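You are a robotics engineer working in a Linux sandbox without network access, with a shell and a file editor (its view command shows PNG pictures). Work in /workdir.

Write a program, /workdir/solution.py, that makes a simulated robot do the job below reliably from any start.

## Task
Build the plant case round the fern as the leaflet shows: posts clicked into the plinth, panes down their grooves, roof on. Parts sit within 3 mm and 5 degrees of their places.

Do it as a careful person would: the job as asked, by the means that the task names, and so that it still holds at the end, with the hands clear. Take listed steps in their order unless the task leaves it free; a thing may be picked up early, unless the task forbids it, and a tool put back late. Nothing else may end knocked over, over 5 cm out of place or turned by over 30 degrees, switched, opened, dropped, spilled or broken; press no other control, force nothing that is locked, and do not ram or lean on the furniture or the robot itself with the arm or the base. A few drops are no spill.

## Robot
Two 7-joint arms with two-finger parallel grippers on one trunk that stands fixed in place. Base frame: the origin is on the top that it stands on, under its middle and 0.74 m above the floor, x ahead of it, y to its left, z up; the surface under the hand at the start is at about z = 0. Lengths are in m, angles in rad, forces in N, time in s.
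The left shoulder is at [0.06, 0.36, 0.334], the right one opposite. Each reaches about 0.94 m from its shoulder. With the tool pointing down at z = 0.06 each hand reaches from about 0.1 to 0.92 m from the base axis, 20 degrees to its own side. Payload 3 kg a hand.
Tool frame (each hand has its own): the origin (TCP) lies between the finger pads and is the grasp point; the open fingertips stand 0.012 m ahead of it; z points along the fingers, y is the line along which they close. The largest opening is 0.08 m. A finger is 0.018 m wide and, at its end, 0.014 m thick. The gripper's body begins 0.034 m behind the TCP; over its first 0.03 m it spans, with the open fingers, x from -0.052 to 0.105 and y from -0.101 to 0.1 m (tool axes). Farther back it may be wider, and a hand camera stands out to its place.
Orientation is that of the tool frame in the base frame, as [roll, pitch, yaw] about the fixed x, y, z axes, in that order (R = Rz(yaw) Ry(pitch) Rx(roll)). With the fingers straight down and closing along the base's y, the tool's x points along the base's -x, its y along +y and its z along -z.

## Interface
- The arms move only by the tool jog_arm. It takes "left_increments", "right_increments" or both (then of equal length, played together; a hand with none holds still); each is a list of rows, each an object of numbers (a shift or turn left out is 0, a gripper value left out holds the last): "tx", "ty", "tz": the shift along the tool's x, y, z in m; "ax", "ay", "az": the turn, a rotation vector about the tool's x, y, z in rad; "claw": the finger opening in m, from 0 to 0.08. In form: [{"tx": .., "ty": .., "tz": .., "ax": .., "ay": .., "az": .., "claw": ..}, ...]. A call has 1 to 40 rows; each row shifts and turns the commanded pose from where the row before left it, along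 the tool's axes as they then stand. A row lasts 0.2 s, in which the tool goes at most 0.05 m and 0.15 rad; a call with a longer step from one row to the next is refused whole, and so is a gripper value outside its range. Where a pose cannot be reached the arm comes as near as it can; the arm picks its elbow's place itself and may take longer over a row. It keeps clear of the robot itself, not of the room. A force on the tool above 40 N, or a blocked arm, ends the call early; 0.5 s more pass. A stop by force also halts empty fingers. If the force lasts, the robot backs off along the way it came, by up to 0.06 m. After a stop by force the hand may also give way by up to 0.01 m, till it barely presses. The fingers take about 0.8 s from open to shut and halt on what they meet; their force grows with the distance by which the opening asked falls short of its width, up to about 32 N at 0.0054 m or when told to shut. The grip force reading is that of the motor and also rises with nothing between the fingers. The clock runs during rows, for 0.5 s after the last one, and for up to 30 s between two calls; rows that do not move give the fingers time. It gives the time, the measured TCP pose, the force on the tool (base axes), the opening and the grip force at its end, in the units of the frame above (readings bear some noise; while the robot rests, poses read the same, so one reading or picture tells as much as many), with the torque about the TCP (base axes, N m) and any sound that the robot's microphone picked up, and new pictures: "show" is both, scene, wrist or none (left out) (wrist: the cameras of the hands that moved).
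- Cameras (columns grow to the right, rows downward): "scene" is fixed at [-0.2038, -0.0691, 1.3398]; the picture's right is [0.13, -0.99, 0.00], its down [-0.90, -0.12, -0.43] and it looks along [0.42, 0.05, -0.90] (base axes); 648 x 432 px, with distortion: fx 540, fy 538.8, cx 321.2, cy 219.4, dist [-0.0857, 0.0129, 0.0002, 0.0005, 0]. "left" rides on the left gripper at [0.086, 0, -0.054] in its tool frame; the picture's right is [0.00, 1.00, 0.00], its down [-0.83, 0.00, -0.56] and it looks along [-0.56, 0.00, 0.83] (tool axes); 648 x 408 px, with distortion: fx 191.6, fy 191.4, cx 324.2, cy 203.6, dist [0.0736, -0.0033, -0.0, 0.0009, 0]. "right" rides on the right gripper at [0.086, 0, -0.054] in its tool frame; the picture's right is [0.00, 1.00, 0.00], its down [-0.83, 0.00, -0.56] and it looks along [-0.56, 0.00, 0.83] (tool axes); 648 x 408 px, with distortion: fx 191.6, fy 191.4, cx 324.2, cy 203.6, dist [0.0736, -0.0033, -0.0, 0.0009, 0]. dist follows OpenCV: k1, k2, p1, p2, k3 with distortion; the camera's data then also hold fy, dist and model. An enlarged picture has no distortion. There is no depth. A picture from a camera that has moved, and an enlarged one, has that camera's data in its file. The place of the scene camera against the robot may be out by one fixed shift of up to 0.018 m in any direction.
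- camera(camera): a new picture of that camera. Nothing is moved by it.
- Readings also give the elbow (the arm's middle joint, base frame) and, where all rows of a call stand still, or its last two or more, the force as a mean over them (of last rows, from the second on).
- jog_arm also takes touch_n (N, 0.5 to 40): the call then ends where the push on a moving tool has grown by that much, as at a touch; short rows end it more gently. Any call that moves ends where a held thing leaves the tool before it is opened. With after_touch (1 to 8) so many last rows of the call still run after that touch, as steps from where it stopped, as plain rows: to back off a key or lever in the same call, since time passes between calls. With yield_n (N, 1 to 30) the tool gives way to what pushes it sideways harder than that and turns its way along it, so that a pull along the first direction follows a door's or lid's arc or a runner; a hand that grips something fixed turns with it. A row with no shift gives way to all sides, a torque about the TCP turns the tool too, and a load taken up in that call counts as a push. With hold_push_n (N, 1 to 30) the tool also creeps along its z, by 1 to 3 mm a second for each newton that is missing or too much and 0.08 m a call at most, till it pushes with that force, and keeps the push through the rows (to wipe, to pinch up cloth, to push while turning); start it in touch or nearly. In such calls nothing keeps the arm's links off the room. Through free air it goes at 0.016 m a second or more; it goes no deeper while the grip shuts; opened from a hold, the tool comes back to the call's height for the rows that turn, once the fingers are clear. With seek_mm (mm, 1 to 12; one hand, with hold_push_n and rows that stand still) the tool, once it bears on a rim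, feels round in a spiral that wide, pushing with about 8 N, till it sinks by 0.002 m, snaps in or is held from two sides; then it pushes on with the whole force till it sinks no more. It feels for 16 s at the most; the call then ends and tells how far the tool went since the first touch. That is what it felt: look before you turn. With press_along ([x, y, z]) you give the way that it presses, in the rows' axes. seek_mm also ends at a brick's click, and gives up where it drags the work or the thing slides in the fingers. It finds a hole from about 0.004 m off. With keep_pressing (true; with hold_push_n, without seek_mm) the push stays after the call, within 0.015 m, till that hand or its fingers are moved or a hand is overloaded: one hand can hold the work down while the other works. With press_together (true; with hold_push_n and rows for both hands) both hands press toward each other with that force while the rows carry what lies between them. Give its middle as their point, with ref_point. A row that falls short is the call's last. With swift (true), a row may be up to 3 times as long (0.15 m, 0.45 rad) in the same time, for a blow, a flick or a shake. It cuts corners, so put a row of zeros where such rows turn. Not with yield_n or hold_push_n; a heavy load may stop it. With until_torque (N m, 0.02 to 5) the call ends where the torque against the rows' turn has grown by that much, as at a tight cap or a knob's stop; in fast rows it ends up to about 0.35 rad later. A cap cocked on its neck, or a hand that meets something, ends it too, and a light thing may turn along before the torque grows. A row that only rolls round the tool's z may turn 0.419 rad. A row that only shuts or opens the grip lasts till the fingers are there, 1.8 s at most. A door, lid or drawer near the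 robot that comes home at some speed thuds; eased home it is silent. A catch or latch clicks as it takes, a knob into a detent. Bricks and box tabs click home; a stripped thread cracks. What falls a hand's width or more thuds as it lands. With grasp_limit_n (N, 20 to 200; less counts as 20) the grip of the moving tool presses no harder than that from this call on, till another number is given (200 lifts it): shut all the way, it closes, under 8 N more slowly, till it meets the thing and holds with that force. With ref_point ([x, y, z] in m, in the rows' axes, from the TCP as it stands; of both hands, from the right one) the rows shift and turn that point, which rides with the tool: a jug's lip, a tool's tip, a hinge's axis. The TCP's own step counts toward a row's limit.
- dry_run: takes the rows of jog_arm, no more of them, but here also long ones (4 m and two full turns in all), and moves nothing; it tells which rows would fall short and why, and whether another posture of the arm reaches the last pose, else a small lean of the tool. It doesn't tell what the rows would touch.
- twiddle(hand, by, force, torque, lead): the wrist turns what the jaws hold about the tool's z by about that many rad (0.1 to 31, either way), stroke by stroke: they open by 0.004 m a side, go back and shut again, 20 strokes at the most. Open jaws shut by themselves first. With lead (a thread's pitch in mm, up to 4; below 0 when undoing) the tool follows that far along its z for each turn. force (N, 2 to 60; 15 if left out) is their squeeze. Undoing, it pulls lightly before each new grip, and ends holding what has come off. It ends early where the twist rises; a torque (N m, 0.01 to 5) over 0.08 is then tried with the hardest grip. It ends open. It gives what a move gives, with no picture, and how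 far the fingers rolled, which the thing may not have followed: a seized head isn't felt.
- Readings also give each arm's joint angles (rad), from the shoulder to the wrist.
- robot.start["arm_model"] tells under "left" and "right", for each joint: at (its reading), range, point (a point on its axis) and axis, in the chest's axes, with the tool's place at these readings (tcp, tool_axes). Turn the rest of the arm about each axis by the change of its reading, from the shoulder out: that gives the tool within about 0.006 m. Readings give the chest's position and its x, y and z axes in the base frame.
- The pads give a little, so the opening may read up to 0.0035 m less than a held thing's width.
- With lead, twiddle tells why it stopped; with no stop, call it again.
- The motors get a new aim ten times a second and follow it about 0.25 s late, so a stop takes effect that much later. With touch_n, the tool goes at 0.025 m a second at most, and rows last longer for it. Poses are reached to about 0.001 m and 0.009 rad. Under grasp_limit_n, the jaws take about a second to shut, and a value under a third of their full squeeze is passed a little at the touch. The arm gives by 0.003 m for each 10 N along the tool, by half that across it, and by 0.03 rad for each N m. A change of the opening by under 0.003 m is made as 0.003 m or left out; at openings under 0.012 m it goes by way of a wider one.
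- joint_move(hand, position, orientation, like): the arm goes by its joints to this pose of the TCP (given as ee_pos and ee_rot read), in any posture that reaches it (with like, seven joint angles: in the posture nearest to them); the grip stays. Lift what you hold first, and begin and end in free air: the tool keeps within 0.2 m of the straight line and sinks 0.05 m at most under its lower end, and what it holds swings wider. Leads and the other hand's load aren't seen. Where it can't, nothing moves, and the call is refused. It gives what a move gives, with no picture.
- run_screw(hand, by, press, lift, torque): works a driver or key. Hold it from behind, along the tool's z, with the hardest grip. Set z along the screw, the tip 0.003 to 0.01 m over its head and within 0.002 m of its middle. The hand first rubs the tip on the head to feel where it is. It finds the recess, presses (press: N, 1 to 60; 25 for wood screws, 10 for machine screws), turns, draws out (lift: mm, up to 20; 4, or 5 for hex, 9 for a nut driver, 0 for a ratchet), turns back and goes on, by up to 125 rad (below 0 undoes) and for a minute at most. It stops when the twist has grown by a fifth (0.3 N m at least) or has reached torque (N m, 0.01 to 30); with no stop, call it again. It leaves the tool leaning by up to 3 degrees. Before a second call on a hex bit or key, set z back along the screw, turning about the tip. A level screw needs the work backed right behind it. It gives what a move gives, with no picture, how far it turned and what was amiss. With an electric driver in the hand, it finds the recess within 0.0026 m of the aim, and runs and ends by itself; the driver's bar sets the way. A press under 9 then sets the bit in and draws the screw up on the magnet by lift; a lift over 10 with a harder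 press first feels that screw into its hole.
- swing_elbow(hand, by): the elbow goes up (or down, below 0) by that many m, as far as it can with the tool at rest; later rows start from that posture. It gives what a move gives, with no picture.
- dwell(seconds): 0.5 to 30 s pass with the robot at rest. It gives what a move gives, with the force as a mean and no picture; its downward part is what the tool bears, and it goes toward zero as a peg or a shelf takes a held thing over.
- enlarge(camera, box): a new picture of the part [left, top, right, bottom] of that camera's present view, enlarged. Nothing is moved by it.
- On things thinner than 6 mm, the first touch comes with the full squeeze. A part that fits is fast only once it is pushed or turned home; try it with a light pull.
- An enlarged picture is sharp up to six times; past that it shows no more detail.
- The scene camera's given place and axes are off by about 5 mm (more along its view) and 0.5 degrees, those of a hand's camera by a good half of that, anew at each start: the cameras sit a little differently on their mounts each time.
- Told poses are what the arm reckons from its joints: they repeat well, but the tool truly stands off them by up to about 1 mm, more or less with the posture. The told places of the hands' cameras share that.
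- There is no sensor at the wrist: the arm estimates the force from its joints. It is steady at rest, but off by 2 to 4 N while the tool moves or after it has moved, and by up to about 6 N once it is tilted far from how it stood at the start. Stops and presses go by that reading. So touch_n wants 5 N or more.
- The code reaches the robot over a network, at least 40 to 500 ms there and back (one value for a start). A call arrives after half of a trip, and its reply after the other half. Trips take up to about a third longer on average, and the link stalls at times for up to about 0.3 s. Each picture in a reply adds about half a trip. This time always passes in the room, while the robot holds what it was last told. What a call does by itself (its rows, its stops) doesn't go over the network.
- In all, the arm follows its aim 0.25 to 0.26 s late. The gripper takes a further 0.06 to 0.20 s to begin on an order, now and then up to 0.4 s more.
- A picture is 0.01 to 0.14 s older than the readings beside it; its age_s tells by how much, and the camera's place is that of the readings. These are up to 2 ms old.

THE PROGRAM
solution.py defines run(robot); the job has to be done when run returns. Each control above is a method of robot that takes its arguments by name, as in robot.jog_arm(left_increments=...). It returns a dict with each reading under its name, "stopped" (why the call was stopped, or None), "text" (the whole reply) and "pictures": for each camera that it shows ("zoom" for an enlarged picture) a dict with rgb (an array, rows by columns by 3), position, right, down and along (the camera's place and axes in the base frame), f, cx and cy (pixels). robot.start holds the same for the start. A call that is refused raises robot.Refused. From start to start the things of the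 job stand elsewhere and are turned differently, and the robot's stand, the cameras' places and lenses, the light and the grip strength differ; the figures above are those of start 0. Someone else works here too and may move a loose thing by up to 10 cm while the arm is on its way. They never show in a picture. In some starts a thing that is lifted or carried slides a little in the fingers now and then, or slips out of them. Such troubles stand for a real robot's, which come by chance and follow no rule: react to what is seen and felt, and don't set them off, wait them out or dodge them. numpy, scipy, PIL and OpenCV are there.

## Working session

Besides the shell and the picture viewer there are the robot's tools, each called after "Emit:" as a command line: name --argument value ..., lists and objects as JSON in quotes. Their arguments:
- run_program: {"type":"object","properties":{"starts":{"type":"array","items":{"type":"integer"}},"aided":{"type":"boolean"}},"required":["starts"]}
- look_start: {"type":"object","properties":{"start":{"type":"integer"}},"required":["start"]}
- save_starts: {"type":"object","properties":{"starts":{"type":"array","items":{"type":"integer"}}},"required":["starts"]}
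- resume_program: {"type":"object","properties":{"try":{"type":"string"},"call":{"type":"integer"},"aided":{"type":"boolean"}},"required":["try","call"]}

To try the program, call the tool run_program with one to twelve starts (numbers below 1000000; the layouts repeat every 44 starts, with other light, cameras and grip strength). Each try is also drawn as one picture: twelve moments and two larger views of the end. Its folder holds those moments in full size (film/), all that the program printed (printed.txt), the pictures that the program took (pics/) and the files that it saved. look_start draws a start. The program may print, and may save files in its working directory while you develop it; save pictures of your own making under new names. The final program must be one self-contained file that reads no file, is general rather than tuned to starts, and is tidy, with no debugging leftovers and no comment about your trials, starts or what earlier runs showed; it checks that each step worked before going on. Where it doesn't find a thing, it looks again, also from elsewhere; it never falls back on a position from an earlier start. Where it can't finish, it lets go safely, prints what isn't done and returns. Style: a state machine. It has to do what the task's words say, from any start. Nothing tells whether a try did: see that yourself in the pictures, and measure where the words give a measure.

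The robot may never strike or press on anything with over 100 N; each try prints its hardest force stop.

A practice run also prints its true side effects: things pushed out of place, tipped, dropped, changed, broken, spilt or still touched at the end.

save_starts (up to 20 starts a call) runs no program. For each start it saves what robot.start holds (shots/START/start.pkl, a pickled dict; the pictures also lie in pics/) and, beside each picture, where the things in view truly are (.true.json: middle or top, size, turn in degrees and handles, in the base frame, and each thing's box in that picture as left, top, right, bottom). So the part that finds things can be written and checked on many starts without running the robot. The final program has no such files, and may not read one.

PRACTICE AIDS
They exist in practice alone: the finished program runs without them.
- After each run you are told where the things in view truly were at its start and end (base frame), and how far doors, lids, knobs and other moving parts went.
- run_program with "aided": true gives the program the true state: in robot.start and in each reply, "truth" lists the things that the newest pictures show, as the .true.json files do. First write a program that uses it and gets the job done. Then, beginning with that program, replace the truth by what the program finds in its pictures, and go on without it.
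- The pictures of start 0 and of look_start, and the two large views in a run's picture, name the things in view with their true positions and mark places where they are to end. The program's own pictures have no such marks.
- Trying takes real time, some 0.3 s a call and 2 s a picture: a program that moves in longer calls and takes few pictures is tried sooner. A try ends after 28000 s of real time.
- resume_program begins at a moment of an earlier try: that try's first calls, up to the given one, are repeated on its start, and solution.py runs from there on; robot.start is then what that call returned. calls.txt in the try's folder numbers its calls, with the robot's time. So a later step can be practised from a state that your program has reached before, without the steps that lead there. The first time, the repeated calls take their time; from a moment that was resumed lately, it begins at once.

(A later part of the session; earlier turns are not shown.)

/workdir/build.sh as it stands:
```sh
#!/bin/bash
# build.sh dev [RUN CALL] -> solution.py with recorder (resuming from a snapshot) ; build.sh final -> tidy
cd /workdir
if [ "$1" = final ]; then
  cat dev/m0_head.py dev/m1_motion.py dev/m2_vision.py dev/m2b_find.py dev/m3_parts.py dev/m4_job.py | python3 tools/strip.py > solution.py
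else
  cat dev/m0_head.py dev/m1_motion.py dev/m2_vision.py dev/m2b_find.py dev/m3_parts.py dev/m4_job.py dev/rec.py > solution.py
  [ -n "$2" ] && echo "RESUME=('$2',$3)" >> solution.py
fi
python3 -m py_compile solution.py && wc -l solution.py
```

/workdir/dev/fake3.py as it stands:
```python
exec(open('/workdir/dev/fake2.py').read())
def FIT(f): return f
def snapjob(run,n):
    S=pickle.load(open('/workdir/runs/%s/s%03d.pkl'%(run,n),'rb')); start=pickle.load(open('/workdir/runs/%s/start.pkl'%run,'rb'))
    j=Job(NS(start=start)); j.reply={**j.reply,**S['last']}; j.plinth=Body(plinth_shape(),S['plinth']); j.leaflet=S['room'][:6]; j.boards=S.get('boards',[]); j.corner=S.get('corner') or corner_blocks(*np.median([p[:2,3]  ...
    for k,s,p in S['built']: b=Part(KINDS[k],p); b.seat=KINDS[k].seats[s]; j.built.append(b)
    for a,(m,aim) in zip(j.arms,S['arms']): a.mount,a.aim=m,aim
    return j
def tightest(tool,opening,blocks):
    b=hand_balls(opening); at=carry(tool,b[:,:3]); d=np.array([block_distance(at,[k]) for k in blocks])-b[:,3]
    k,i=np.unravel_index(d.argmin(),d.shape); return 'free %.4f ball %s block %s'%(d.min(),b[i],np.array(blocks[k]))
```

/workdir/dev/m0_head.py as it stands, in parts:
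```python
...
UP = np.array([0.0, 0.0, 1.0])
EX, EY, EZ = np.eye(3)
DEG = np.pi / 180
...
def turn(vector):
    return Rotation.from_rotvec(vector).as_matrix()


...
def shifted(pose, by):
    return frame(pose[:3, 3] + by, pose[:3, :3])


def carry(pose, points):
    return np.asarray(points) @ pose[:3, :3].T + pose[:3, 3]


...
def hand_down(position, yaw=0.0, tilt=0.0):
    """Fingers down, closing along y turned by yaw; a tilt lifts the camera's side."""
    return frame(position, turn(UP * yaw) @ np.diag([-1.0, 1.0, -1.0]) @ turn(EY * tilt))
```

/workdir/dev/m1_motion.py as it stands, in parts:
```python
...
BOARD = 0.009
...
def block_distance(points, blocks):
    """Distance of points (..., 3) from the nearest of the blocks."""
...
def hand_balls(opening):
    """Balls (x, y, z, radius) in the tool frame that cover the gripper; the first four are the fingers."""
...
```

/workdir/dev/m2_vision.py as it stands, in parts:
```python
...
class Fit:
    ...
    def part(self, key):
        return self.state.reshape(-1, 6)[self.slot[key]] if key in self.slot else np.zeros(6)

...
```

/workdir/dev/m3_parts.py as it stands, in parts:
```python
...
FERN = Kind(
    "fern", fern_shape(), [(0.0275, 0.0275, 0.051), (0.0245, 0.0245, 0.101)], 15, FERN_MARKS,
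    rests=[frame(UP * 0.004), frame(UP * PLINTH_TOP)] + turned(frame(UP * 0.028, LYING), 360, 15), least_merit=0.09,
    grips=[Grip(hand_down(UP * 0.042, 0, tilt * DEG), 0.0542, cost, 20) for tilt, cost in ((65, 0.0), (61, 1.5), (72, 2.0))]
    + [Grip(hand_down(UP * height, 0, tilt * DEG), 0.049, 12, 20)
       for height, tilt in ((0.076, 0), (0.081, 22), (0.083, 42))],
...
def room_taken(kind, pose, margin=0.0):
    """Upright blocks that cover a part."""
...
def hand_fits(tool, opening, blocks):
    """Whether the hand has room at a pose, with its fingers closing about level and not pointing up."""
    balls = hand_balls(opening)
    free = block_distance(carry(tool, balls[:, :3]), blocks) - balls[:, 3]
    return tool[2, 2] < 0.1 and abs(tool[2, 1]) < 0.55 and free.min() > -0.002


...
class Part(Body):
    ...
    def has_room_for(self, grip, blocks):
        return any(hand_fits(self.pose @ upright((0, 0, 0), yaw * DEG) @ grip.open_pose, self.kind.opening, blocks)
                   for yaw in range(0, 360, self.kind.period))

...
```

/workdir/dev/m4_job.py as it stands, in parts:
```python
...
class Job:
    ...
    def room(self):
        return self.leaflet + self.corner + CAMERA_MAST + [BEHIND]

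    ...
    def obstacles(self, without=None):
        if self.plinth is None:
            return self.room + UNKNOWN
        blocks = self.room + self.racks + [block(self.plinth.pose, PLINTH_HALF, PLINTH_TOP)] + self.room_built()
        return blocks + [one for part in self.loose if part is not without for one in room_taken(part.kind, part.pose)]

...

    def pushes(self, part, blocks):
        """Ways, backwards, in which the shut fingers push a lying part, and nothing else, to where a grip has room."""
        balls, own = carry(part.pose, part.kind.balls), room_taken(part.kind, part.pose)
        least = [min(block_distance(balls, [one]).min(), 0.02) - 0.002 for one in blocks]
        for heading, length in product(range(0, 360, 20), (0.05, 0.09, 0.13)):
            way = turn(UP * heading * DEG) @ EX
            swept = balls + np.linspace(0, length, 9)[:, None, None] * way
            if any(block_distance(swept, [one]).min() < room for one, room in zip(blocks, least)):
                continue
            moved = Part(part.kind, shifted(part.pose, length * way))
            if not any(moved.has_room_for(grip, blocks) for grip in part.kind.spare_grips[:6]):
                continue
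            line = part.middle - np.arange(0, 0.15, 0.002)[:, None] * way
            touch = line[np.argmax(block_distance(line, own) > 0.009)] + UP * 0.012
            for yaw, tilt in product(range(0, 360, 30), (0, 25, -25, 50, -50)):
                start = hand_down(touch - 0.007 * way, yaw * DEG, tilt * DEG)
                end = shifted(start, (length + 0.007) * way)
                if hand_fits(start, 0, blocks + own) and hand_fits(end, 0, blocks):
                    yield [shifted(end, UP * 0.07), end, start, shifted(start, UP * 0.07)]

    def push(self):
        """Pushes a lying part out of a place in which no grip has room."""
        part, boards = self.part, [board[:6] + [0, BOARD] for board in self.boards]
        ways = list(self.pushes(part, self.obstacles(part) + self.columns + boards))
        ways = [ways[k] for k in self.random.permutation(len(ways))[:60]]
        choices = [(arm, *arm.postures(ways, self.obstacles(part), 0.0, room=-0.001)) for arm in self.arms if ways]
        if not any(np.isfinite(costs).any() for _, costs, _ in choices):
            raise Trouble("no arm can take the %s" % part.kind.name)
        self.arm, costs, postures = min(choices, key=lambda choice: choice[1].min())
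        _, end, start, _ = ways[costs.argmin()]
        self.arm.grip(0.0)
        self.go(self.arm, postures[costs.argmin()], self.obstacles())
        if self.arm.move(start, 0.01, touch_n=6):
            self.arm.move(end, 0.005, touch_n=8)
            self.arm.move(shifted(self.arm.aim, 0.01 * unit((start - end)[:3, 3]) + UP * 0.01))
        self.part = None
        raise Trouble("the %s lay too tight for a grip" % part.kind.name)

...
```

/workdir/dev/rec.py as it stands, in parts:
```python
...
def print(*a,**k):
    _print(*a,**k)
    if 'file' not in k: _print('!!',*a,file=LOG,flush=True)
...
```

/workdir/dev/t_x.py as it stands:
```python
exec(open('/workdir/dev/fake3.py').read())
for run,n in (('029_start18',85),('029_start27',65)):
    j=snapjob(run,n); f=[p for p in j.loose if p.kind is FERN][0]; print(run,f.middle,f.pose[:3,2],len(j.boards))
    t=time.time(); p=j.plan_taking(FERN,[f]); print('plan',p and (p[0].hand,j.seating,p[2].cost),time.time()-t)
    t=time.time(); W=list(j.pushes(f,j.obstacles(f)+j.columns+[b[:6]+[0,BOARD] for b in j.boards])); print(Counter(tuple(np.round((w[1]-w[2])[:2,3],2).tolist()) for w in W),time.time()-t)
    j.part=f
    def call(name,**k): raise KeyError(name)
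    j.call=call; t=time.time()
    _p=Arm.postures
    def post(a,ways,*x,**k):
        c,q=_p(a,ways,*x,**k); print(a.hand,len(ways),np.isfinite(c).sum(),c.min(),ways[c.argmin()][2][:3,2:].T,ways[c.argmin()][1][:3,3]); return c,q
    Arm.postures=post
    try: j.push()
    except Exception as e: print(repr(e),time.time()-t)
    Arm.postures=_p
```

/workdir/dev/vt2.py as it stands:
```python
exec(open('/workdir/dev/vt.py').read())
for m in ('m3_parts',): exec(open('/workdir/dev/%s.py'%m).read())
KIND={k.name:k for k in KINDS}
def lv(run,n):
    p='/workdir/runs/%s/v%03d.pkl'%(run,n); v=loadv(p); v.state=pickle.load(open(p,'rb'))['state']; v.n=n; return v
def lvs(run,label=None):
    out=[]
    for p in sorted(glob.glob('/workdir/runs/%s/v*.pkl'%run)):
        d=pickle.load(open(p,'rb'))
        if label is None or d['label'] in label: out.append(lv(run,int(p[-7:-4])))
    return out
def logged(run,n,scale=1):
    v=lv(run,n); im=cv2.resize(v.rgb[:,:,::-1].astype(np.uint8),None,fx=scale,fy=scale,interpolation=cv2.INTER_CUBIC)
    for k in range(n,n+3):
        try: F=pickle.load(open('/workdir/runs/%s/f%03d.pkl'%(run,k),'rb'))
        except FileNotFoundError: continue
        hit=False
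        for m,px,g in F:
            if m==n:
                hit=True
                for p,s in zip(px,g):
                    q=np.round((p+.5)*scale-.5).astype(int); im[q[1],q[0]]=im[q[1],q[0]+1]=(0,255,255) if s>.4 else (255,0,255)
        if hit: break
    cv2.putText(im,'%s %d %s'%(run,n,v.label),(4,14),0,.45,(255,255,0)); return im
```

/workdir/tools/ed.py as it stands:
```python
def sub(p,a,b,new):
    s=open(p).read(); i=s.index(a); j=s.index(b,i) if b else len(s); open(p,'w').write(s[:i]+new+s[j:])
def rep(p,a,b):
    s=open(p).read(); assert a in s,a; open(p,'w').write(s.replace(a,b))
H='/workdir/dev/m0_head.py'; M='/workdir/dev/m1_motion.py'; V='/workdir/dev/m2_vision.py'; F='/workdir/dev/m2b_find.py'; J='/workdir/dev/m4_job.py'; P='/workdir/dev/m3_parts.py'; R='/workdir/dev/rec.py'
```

```bash
cd /workdir && cat > dev/t_y.py <<'E'
exec(open('/workdir/dev/fake3.py').read())
for run,n in (('029_start18',85),('029_start27',65)):
    j=snapjob(run,n); part=[p for p in j.loose if p.kind is FERN][0]; blocks=j.obstacles(part)+j.columns+[b[:6]+[0,BOARD] for b in j.boards]
    balls, own = carry(part.pose, part.kind.balls), room_taken(part.kind, part.pose)
    least = [min(block_distance(balls, [one]).min(), 0.02) - 0.002 for one in blocks]
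    for heading in range(0,360,20):
      o=[]
      way = turn(UP * heading * DEG) @ EX
      for length in (0.05,.09,.13):
            swept = balls + np.linspace(0, length, 9)[:, None, None] * way
            bad=[k for k,(one, room) in enumerate(zip(blocks, least)) if block_distance(swept, [one]).min() < room]
            moved = Part(part.kind, shifted(part.pose, length * way))
            o.append(('blk%s'%np.round(blocks[bad[0]][:2],2)) if bad else sum(moved.has_room_for(grip, blocks) for grip in part.kind.spare_grips))
      line = part.middle - np.arange(0, 0.15, 0.002)[:, None] * way
      touch = line[np.argmax(block_distance(line, own) > 0.009)] + UP * 0.012
      def fr(t):
          b=hand_balls(0); return (block_distance(carry(t,b[:,:3]),blocks+own)-b[:,3]).min()
      best=max((hand_down(touch - 0.007 * way, yaw * DEG, tilt * DEG) for yaw, tilt in product(range(0, 360, 30), (0, 25, -25, 50, -50))),key=fr)
      print(heading,o,tightest(best,0,blocks+own)[:90] if not isinstance(o[0],str) else '')
E
python3 dev/t_y.py; python3 - <<'E'
exec(open('/workdir/dev/vt2.py').read())
ims=[logged('029_start18',n) for n in (75,83)]+[logged('029_start27',n) for n in (56,58)]
cv2.imwrite('/workdir/view/m1.png',np.vstack([np.hstack(ims[:2]),np.hstack(ims[2:])]))
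E
ls runs/029_start27/v0[456]* runs/029_start18/v0[678]* | tr '\n' ' '
```

```text
0 ['blk[ 0.43 -0.32]', 'blk[ 0.43 -0.32]', 'blk[ 0.65 -0.07]'] 
20 ['blk[ 0.43 -0.32]', 'blk[ 0.43 -0.32]', 'blk[ 0.65 -0.07]'] 
40 ['blk[ 0.43 -0.32]', 'blk[ 0.43 -0.32]', 'blk[ 0.43 -0.32]'] 
60 [2, 8, 'blk[ 0.32 -0.02]'] free -0.0144 ball [ 0.    -0.015 -0.02   0.014] block [ 0.323 -0.324  1.568  0.055  0.004 
80 [2, 8, 'blk[ 0.32 -0.02]'] free -0.0138 ball [ 0.     0.015 -0.02   0.014] block [ 0.358 -0.24  -0.19   0.051  0.024 
100 [4, 8, 'blk[ 0.32 -0.02]'] free -0.0138 ball [ 0.     0.015 -0.02   0.014] block [ 0.358 -0.24  -0.19   0.051  0.024 
120 [4, 8, 'blk[ 0.32 -0.02]'] free -0.0185 ball [ 0.    -0.053 -0.056  0.025] block [ 0.433 -0.324  1.571  0.075  0.005 
140 [8, 8, 8] free -0.0199 ball [ 0.    -0.08  -0.056  0.025] block [ 0.488 -0.324  1.566  0.075  0.005 
160 ['blk[ 0.38 -0.32]', 'blk[ 0.38 -0.32]', 8] 
180 ['blk[ 0.32 -0.32]', 'blk[ 0.32 -0.32]', 'blk[ 0.32 -0.32]'] 
200 ['blk[ 0.38 -0.32]', 'blk[ 0.38 -0.32]', 'blk[ 0.38 -0.32]'] 
220 ['blk[ 0.38 -0.32]', 'blk[ 0.38 -0.32]', 'blk[ 0.38 -0.32]'] 
240 ['blk[ 0.38 -0.32]', 'blk[ 0.38 -0.32]', 'blk[ 0.38 -0.32]'] 
260 ['blk[ 0.38 -0.32]', 'blk[ 0.38 -0.32]', 'blk[ 0.38 -0.32]'] 
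280 ['blk[ 0.43 -0.32]', 'blk[ 0.43 -0.32]', 'blk[ 0.43 -0.32]'] 
300 ['blk[ 0.43 -0.32]', 'blk[ 0.43 -0.32]', 'blk[ 0.43 -0.32]'] 
320 ['blk[ 0.43 -0.32]', 'blk[ 0.43 -0.32]', 'blk[ 0.43 -0.32]'] 
340 ['blk[ 0.43 -0.32]', 'blk[ 0.43 -0.32]', 'blk[ 0.65 -0.07]'] 
0 ['blk[0.3  0.03]', 'blk[0.3  0.03]', 'blk[0.3  0.03]'] 
20 ['blk[0.3  0.03]', 'blk[0.3  0.03]', 'blk[0.3  0.03]'] 
40 ['blk[0. 0.]', 'blk[0. 0.]', 'blk[0.3  0.03]'] 
60 ['blk[0. 0.]', 'blk[0. 0.]', 'blk[0. 0.]'] 
80 ['blk[0. 0.]', 'blk[0. 0.]', 'blk[0. 0.]'] 
100 ['blk[0. 0.]', 'blk[0. 0.]', 'blk[0. 0.]'] 
120 ['blk[0. 0.]', 'blk[0. 0.]', 'blk[0. 0.]'] 
140 ['blk[0. 0.]', 'blk[0. 0.]', 'blk[0. 0.]'] 
160 ['blk[0. 0.]', 'blk[0. 0.]', 'blk[0. 0.]'] 
180 ['blk[0. 0.]', 'blk[0. 0.]', 'blk[0. 0.]'] 
200 ['blk[0. 0.]', 'blk[0. 0.]', 'blk[0. 0.]'] 
220 ['blk[0. 0.]', 'blk[0. 0.]', 'blk[0. 0.]'] 
240 ['blk[0. 0.]', 'blk[0. 0.]', 'blk[0. 0.]'] 
260 ['blk[0. 0.]', 2, 6] 
280 [0, 2, 6] free -0.0097 ball [0.    0.006 0.003 0.01 ] block [0.    0.    0.    0.09  0.035 0.02  0. 
300 [0, 5, 'blk[ 0.37 -0.28]'] free -0.0229 ball [ 0.    -0.006  0.003  0.01 ] block [0.    0.    0.    0.09  0.035 0.02 
320 [0, 7, 'blk[0.3  0.03]'] free -0.0329 ball [ 0.    -0.006  0.003  0.01 ] block [0.    0.    0.    0.09  0.035 0.02 
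340 [0, 'blk[0.3  0.03]', 'blk[0.3  0.03]'] free -0.0388 ball [ 0.    -0.006  0.003  0.01 ] block [0.    0.    0.    0.09  0.035 0.02 
runs/029_start18/v061.pkl runs/029_start18/v063.pkl runs/029_start18/v069.pkl runs/029_start18/v071.pkl runs/029_start18/v073.pkl runs/029_start18/v075.pkl runs/029_start18/v079.pkl runs/029_start18/v081.pkl runs/029_start18/v083.pkl runs/029_start18/v085.pkl runs/029_start27/v049.pkl runs/029_start27/v051.pkl runs/029_start27/v053.pkl runs/029_start27/v055.pkl runs/029_start27/v059.pkl runs/029_start27/v061.pkl runs/029_start27/v063.pkl runs/029_start27/v065.pkl Traceback (most recent call last):
  File "<stdin>", line 2, in <module>
  File "<string>", line 13, in logged
  File "<string>", line 5, in lv
  File "<string>", line 26, in loadv
FileNotFoundError: [Errno 2] No such file or directory: '/workdir/runs/029_start27/v056.pkl'
```

```bash
cd /workdir && python3 - <<'E'
exec(open('/workdir/dev/vt2.py').read())
ims=[logged('029_start18',n) for n in (79,85)]+[logged('029_start27',n) for n in (55,65)]
cv2.imwrite('/workdir/view/m1.png',np.vstack([np.hstack(ims[:2]),np.hstack(ims[2:])]))
E
```

```text
(no output)
```

View /workdir/view/m1.png

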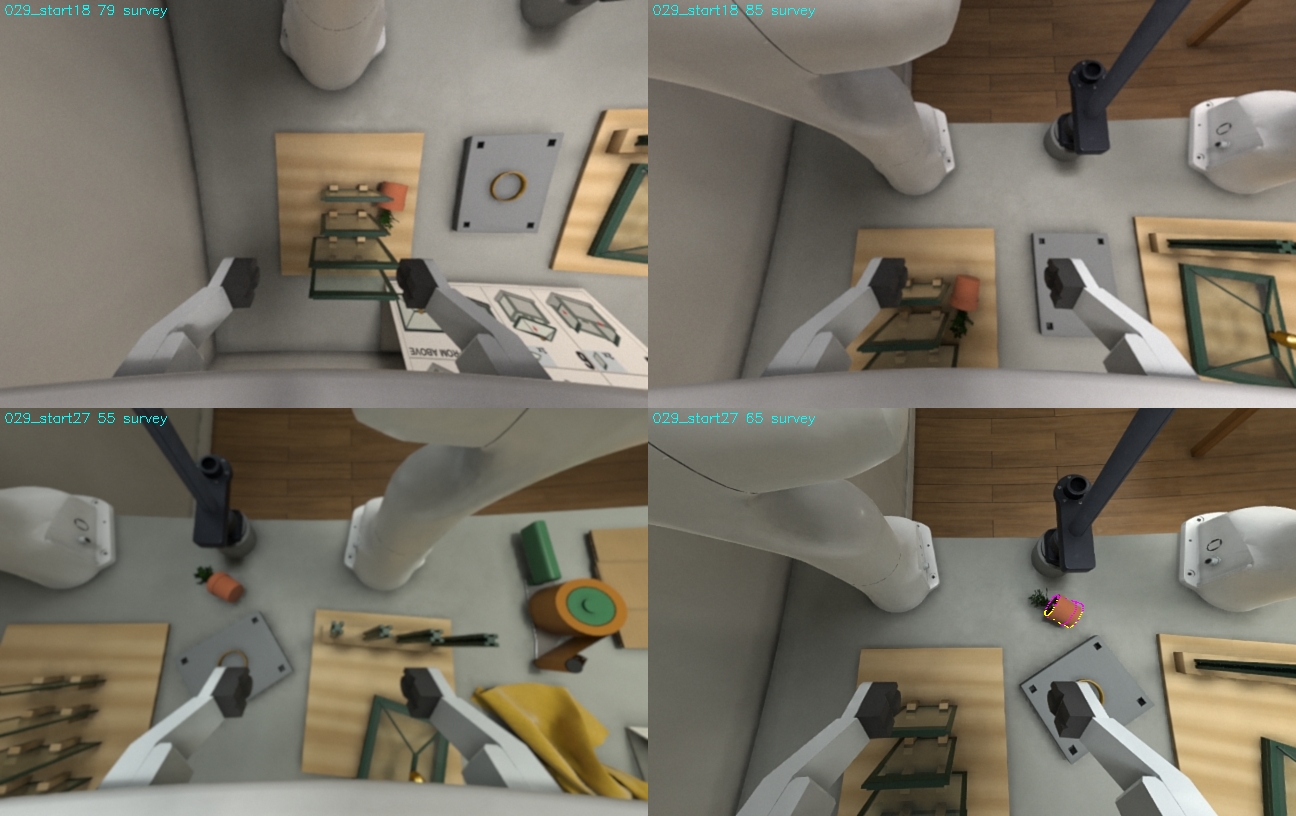

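```bash
cd /workdir && python3 - <<'E'
exec(open('tools/ed.py').read())
sub(J,"    def pushes(self, part, blocks):","    def push(self):",'''    def pushes(self, part, blocks):
        """Ways, backwards, in which the shut fingers push a lying part, and nothing else, to where a grip has room."""
        balls, own = carry(part.pose, part.kind.balls), room_taken(part.kind, part.pose)
        least = [min(block_distance(balls, [one]).min(), 0.012) - 0.008 for one in blocks]
        for heading, length in product(range(0, 360, 20), (0.06, 0.1, 0.14)):
            way, across = turn(UP * heading * DEG).T[:2]
            swept = balls + np.linspace(0, length, 9)[:, None, None] * way
            moved = Part(part.kind, shifted(part.pose, length * way))
            if (any(block_distance(swept, [one]).min() < room for one, room in zip(blocks, least))
                    or not any(moved.has_room_for(grip, blocks) for grip in part.kind.spare_grips[:6])):
                continue
            for share in (0, -0.4, 0.4):
                line = part.middle + share * np.ptp(balls @ across) * across - np.arange(0, 0.15, 0.002)[:, None] * way
                touch = line[block_distance(line, own) < 0.009][-1] + UP * 0.012
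                for yaw, tilt in product(range(0, 360, 30), (0, 25, -25, 50, -50)):
                    start = hand_down(touch - 0.009 * way, yaw * DEG, tilt * DEG)
                    end = shifted(start, (length + 0.009) * way)
                    if hand_fits(start, 0, blocks + own) and hand_fits(end, 0, blocks):
                        yield [shifted(end, UP * 0.07), end, start, shifted(start, UP * 0.07)]

''')
E
python3 dev/t_x.py
```

```text
029_start18 [ 0.358 -0.24   0.033] [ 0.982 -0.189 -0.003] 2
plan None 0.24544668197631836
Counter({(0.11, 0.1): 6, (-0.07, 0.0): 5, (-0.11, 0.0): 5, (-0.15, 0.0): 5, (0.05, 0.04): 3, (0.08, 0.07): 3}) 0.7353756427764893
left 27 14 2.9826771128636937 [[ 0.366 -0.211 -0.906]
 [ 0.289 -0.253  0.045]] [ 0.342 -0.209  0.045]
right 27 9 3.453156767658463 [[-0.    -0.766 -0.643]
 [ 0.427 -0.22   0.045]] [ 0.358 -0.22   0.045]
KeyError('jog_arm') 1.7773706912994385
029_start27 [ 0.123 -0.021  0.028] [-0.507 -0.862 -0.013] 2
plan None 0.2226879596710205
Counter({(0.03, -0.15): 2, (-0.07, -0.13): 1}) 0.4570009708404541
left 3 2 2.2009687452270694 [[-0.663 -0.383 -0.643]
 [ 0.144  0.042  0.04 ]] [ 0.17  -0.104  0.04 ]
right 3 2 1.90680219800806 [[-0.663 -0.383 -0.643]
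 [ 0.144  0.042  0.04 ]] [ 0.17  -0.104  0.04 ]
KeyError('jog_arm') 0.6051270961761475
```

```bash
cd /workdir; ./build.sh dev 029_start18 85 && echo "UNTIL=1" >> solution.py
```

```text
1991 solution.py
```

Emit:
resume_program --try "029_start18" --call 85 --aided true

```text
start 18: the program ran to its end; ended at 350 s after 104 calls; force stops 0; side effects: none; picture: runs/030_start18/film.png
truly, at the start (base frame, m): slate plinth middle [0.317, -0.016, 0.015], turned -180.0 degrees; potted button fern middle [0.174, -0.261, 0.051], turned -163.0 degrees; long pane middle [0.488, -0.325, 0.075], turned -90.0 degrees; short pane middle [0.323, -0.325, 0.075], turned -90.0 degrees; short pane middle [0.378, -0.325, 0.075], turned -90.0 degrees; long pane middle [0.433, -0.325, 0.075], turned -90.0 degrees; hipped roof middle [0.378, 0.257, 0.047], turned 173.0 degrees; corner post middle [0.246, 0.383, 0.087], turned -92.0 degrees; corner post middle [0.243, 0.314, 0.087], turned -92.0 degrees; corner post middle [0.241, 0.244, 0.087], turned -92.0 degrees; corner post middle [0.238, 0.174, 0.087], turned -92.0 degrees; potted snake plant middle [0.653, 0.535, 0.289], turned 90.0 degrees; right case parts board middle [0.37, -0.325, 0.019], turned -90.0 degrees; case leaflet middle [0.64, -0.02, 0.133], turned -90.0 degrees; left case parts board middle [0.347, 0.275, 0.014], turned -92.0 degrees; yellow cloth middle [0.448, 0.598, 0.025], its own corners [[0.516, 0.662, 0.001], [0.461, 0.578, 0.001], [0.366, 0.466, 0.001], [0.409, 0.691, 0.004]], 25% lying open
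truly, at the end (base frame, m): slate plinth middle [0.317, -0.016, 0.015], turned -180.0 degrees; potted button fern middle [0.317, -0.015, 0.073], turned -33.0 degrees; long pane middle [0.488, -0.325, 0.075], turned -90.0 degrees; short pane middle [0.325, -0.334, 0.075], turned -89.0 degrees; short pane middle [0.378, -0.328, 0.074], turned -90.0 degrees; long pane middle [0.434, -0.325, 0.075], turned -90.0 degrees; hipped roof middle [0.378, 0.257, 0.047], turned 173.0 degrees; corner post middle [0.246, 0.383, 0.087], turned -92.0 degrees; corner post middle [0.243, 0.314, 0.087], turned -92.0 degrees; corner post middle [0.241, 0.244, 0.087], turned -92.0 degrees; corner post middle [0.238, 0.174, 0.087], turned -92.0 degrees; case leaflet middle [0.64, -0.02, 0.133], turned -90.0 degrees; right case parts board middle [0.37, -0.325, 0.019], turned -90.0 degrees; left case parts board middle [0.347, 0.275, 0.014], turned -92.0 degrees
push: the fern lay too tight for a grip
push: the fern lay too tight for a grip
the fern is laid aside for a new grip
enough
t 349.4 calls 189 cpu 36 MB 412
```

```bash
cd /workdir && grep -v "^  #\|^    truth" runs/030_start18/log.txt | grep " push \|!!" | cut -c1-200; grep "truth short pane\|truth potted" runs/030_start18/log.txt | cut -d' ' -f6-14 | uniq | head -12; grep "truth short pane" runs/029_start18/log.txt | cut -d' ' -f6-12 | sort | uniq -c; ./build.sh dev 029_start27 65 && echo "UNTIL=1" >> solution.py
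```

```text
86 push jog left t 158.9 [0.3927, 0.3607, 0.793] [-3.14, 0.639, 3.14] F [1.6, 0.7, -0.2] o 0.0 {'e': '0.2 0.5 0.5'}  
87 push joi right t 160.3 [0.3958, -0.265, 0.5332] [3.044, -0.068, -3.103] F [0.8, 0.4, 3.2] o 0.0742 {'e': '0.3 0.3 0.6'}  
88 push joi right t 161.9 [0.3918, -0.3602, 0.7931] [-3.14, 0.644, -3.138] F [2.6, -0.3, 3.3] o 0.0742 {'e': '-0.8 -0.3 0.6'}  
89 push joi left t 163.7 [0.5749, 0.0434, 0.5418] [3.054, 0.56, 3.025] F [1.4, 3.0, 2.2] o 0.0 {'e': '-0.2 -0.1 -0.6'}  
90 push joi left t 165.4 [0.2801, -0.2641, 0.1696] [3.134, 0.44, 2.618] F [1.7, 0.9, -1.8] o 0.0 {'e': '-0.8 0.9 0.6'}  
91 push joi left t 166.4 [0.2889, -0.2532, 0.1143] [3.138, 0.438, 2.618] F [0.5, 1.4, -0.3] o 0.0 {'e': '-0.3 0.2 -0.3'}  
92 push jog left t 169.7 [0.289, -0.2529, 0.0561] [3.138, 0.436, 2.618] F [-2.2, 1.1, 0.7] o 0.0 {'touch_n': 6, 'e': '-0.2 0.5 11.5'} stopped in row 7 (left hand): the force on the tool changed by as 
!! push: the fern lay too tight for a grip
113 push jog left t 213.7 [0.3926, 0.36, 0.7923] [3.141, 0.642, 3.14] F [-1.1, 1.2, 0.2] o 0.0 {'e': '0.1 -0.2 -0.2'}  
114 push joi right t 215.2 [0.3896, -0.2386, 0.5293] [3.014, -0.074, -3.093] F [-0.7, 0.2, 2.3] o 0.0742 {'e': '0.3 -0.3 -0.4'}  
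115 push joi right t 216.7 [0.3919, -0.3597, 0.7931] [-3.142, 0.64, 3.141] F [0.8, 1.3, 2.5] o 0.0742 {'e': '-0.7 0.2 0.6'}  
116 push joi left t 219.3 [0.6176, 0.0469, 0.4997] [2.986, 0.448, 2.239] F [0.2, 3.4, 1.3] o 0.0 {'e': '-0.6 0.8 0.1'}  
117 push joi left t 221.2 [0.4236, -0.219, 0.1135] [3.14, 0.435, 1.573] F [1.0, 3.6, -0.1] o 0.0 {'e': '0.1 0.5 0.4'}  
118 push jog left t 225.3 [0.4231, -0.2192, 0.0429] [-3.141, 0.435, 1.573] F [-0.7, 1.7, 1.0] o 0.0 {'touch_n': 6, 'e': '-0.4 0.3 -0.2'}  
119 push jog left t 228.7 [0.3546, -0.2198, 0.0436] [3.14, 0.435, 1.573] F [-0.5, 3.1, 0.6] o 0.0 {'touch_n': 8, 'e': '0.1 -0.3 0.5'}  
120 push jog left t 229.5 [0.3647, -0.2198, 0.0535] [-3.141, 0.435, 1.573] F [-1.3, 1.3, -0.1] o 0.0 {'e': '0.2 -0.3 0.4'}  
!! push: the fern lay too tight for a grip
!! the fern is laid aside for a new grip
!! enough
!! t 349.4 calls 189 cpu 36 MB 412
short pane [0.324, -0.325, 0.075] yaw -90.0 tilt 1
short pane [0.378, -0.327, 0.075] yaw -90.0 tilt 2
potted button fern [0.362, -0.242, 0.036] yaw -103.0 tilt
short pane [0.378, -0.328, 0.074] yaw -90.0 tilt 3
short pane [0.325, -0.334, 0.075] yaw -89.0 tilt 0
short pane [0.378, -0.328, 0.074] yaw -90.0 tilt 3
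potted button fern [0.308, -0.256, 0.036] yaw -87.0 tilt
potted button fern [0.379, -0.013, 0.049] yaw 0.0 tilt
potted button fern [0.316, -0.015, 0.122] yaw -33.0 tilt
potted button fern [0.315, -0.015, 0.087] yaw -33.0 tilt
potted button fern [0.316, -0.015, 0.084] yaw -33.0 tilt
potted button fern [0.317, -0.015, 0.073] yaw -33.0 tilt
      9 short pane [0.323, -0.325, 0.075] yaw -90.0
     14 short pane [0.378, -0.325, 0.075] yaw -90.0
     25 short pane [0.378, -0.326, 0.075] yaw -90.0
1991 solution.py
```

Emit:
resume_program --try "029_start27" --call 65 --aided true

```text
start 27: the program ran to its end; ended at 319 s after 74 calls; force stops 0; side effects: none; picture: runs/031_start27/film.png
truly, at the start (base frame, m): slate plinth middle [0.299, 0.029, 0.015], turned -58.0 degrees; potted button fern middle [0.247, -0.223, 0.06], turned 146.0 degrees; long pane middle [0.488, -0.275, 0.075], turned -90.0 degrees; short pane middle [0.323, -0.275, 0.075], turned -90.0 degrees; short pane middle [0.378, -0.275, 0.075], turned -90.0 degrees; long pane middle [0.433, -0.275, 0.075], turned -90.0 degrees; hipped roof middle [0.47, 0.366, 0.047], turned -17.0 degrees; corner post middle [0.253, 0.448, 0.087], turned -95.0 degrees; corner post middle [0.248, 0.378, 0.087], turned -95.0 degrees; corner post middle [0.242, 0.309, 0.087], turned -95.0 degrees; corner post middle [0.237, 0.239, 0.087], turned -95.0 degrees; case leaflet middle [0.64, 0.03, 0.133], turned -90.0 degrees; potted snake plant middle [0.653, 0.585, 0.289], turned 90.0 degrees; right case parts board middle [0.37, -0.275, 0.019], turned -90.0 degrees; left case parts board middle [0.35, 0.335, 0.014], turned -95.0 degrees; yellow cloth middle [0.448, 0.648, 0.025], its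 own corners [[0.516, 0.712, 0.001], [0.461, 0.628, 0.001], [0.366, 0.516, 0.001], [0.409, 0.741, 0.004]], 25% lying open
truly, at the end (base frame, m): slate plinth middle [0.299, 0.029, 0.015], turned -58.0 degrees; potted button fern middle [0.299, 0.03, 0.073], turned -107.0 degrees; short pane middle [0.323, -0.275, 0.075], turned -90.0 degrees; short pane middle [0.378, -0.275, 0.075], turned -90.0 degrees; hipped roof middle [0.47, 0.366, 0.047], turned -17.0 degrees; corner post middle [0.253, 0.448, 0.087], turned -95.0 degrees; corner post middle [0.248, 0.378, 0.087], turned -95.0 degrees; corner post middle [0.242, 0.309, 0.087], turned -95.0 degrees; corner post middle [0.237, 0.239, 0.087], turned -95.0 degrees; case leaflet middle [0.64, 0.03, 0.133], turned -90.0 degrees; right case parts board middle [0.37, -0.275, 0.019], turned -90.0 degrees; left case parts board middle [0.35, 0.335, 0.014], turned -95.0 degrees
push: the fern lay too tight for a grip
the fern is laid aside for a new grip
enough
t 317.4 calls 139 cpu 20 MB 405
```

```bash
cd /workdir && ./build.sh dev; rm -rf runs/00* runs/01[0-9]_* 2>/dev/null; df -h /workdir | tail -1
```

```text
1990 solution.py
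/dev/vda        252G  4.9G   77G   7% /
```

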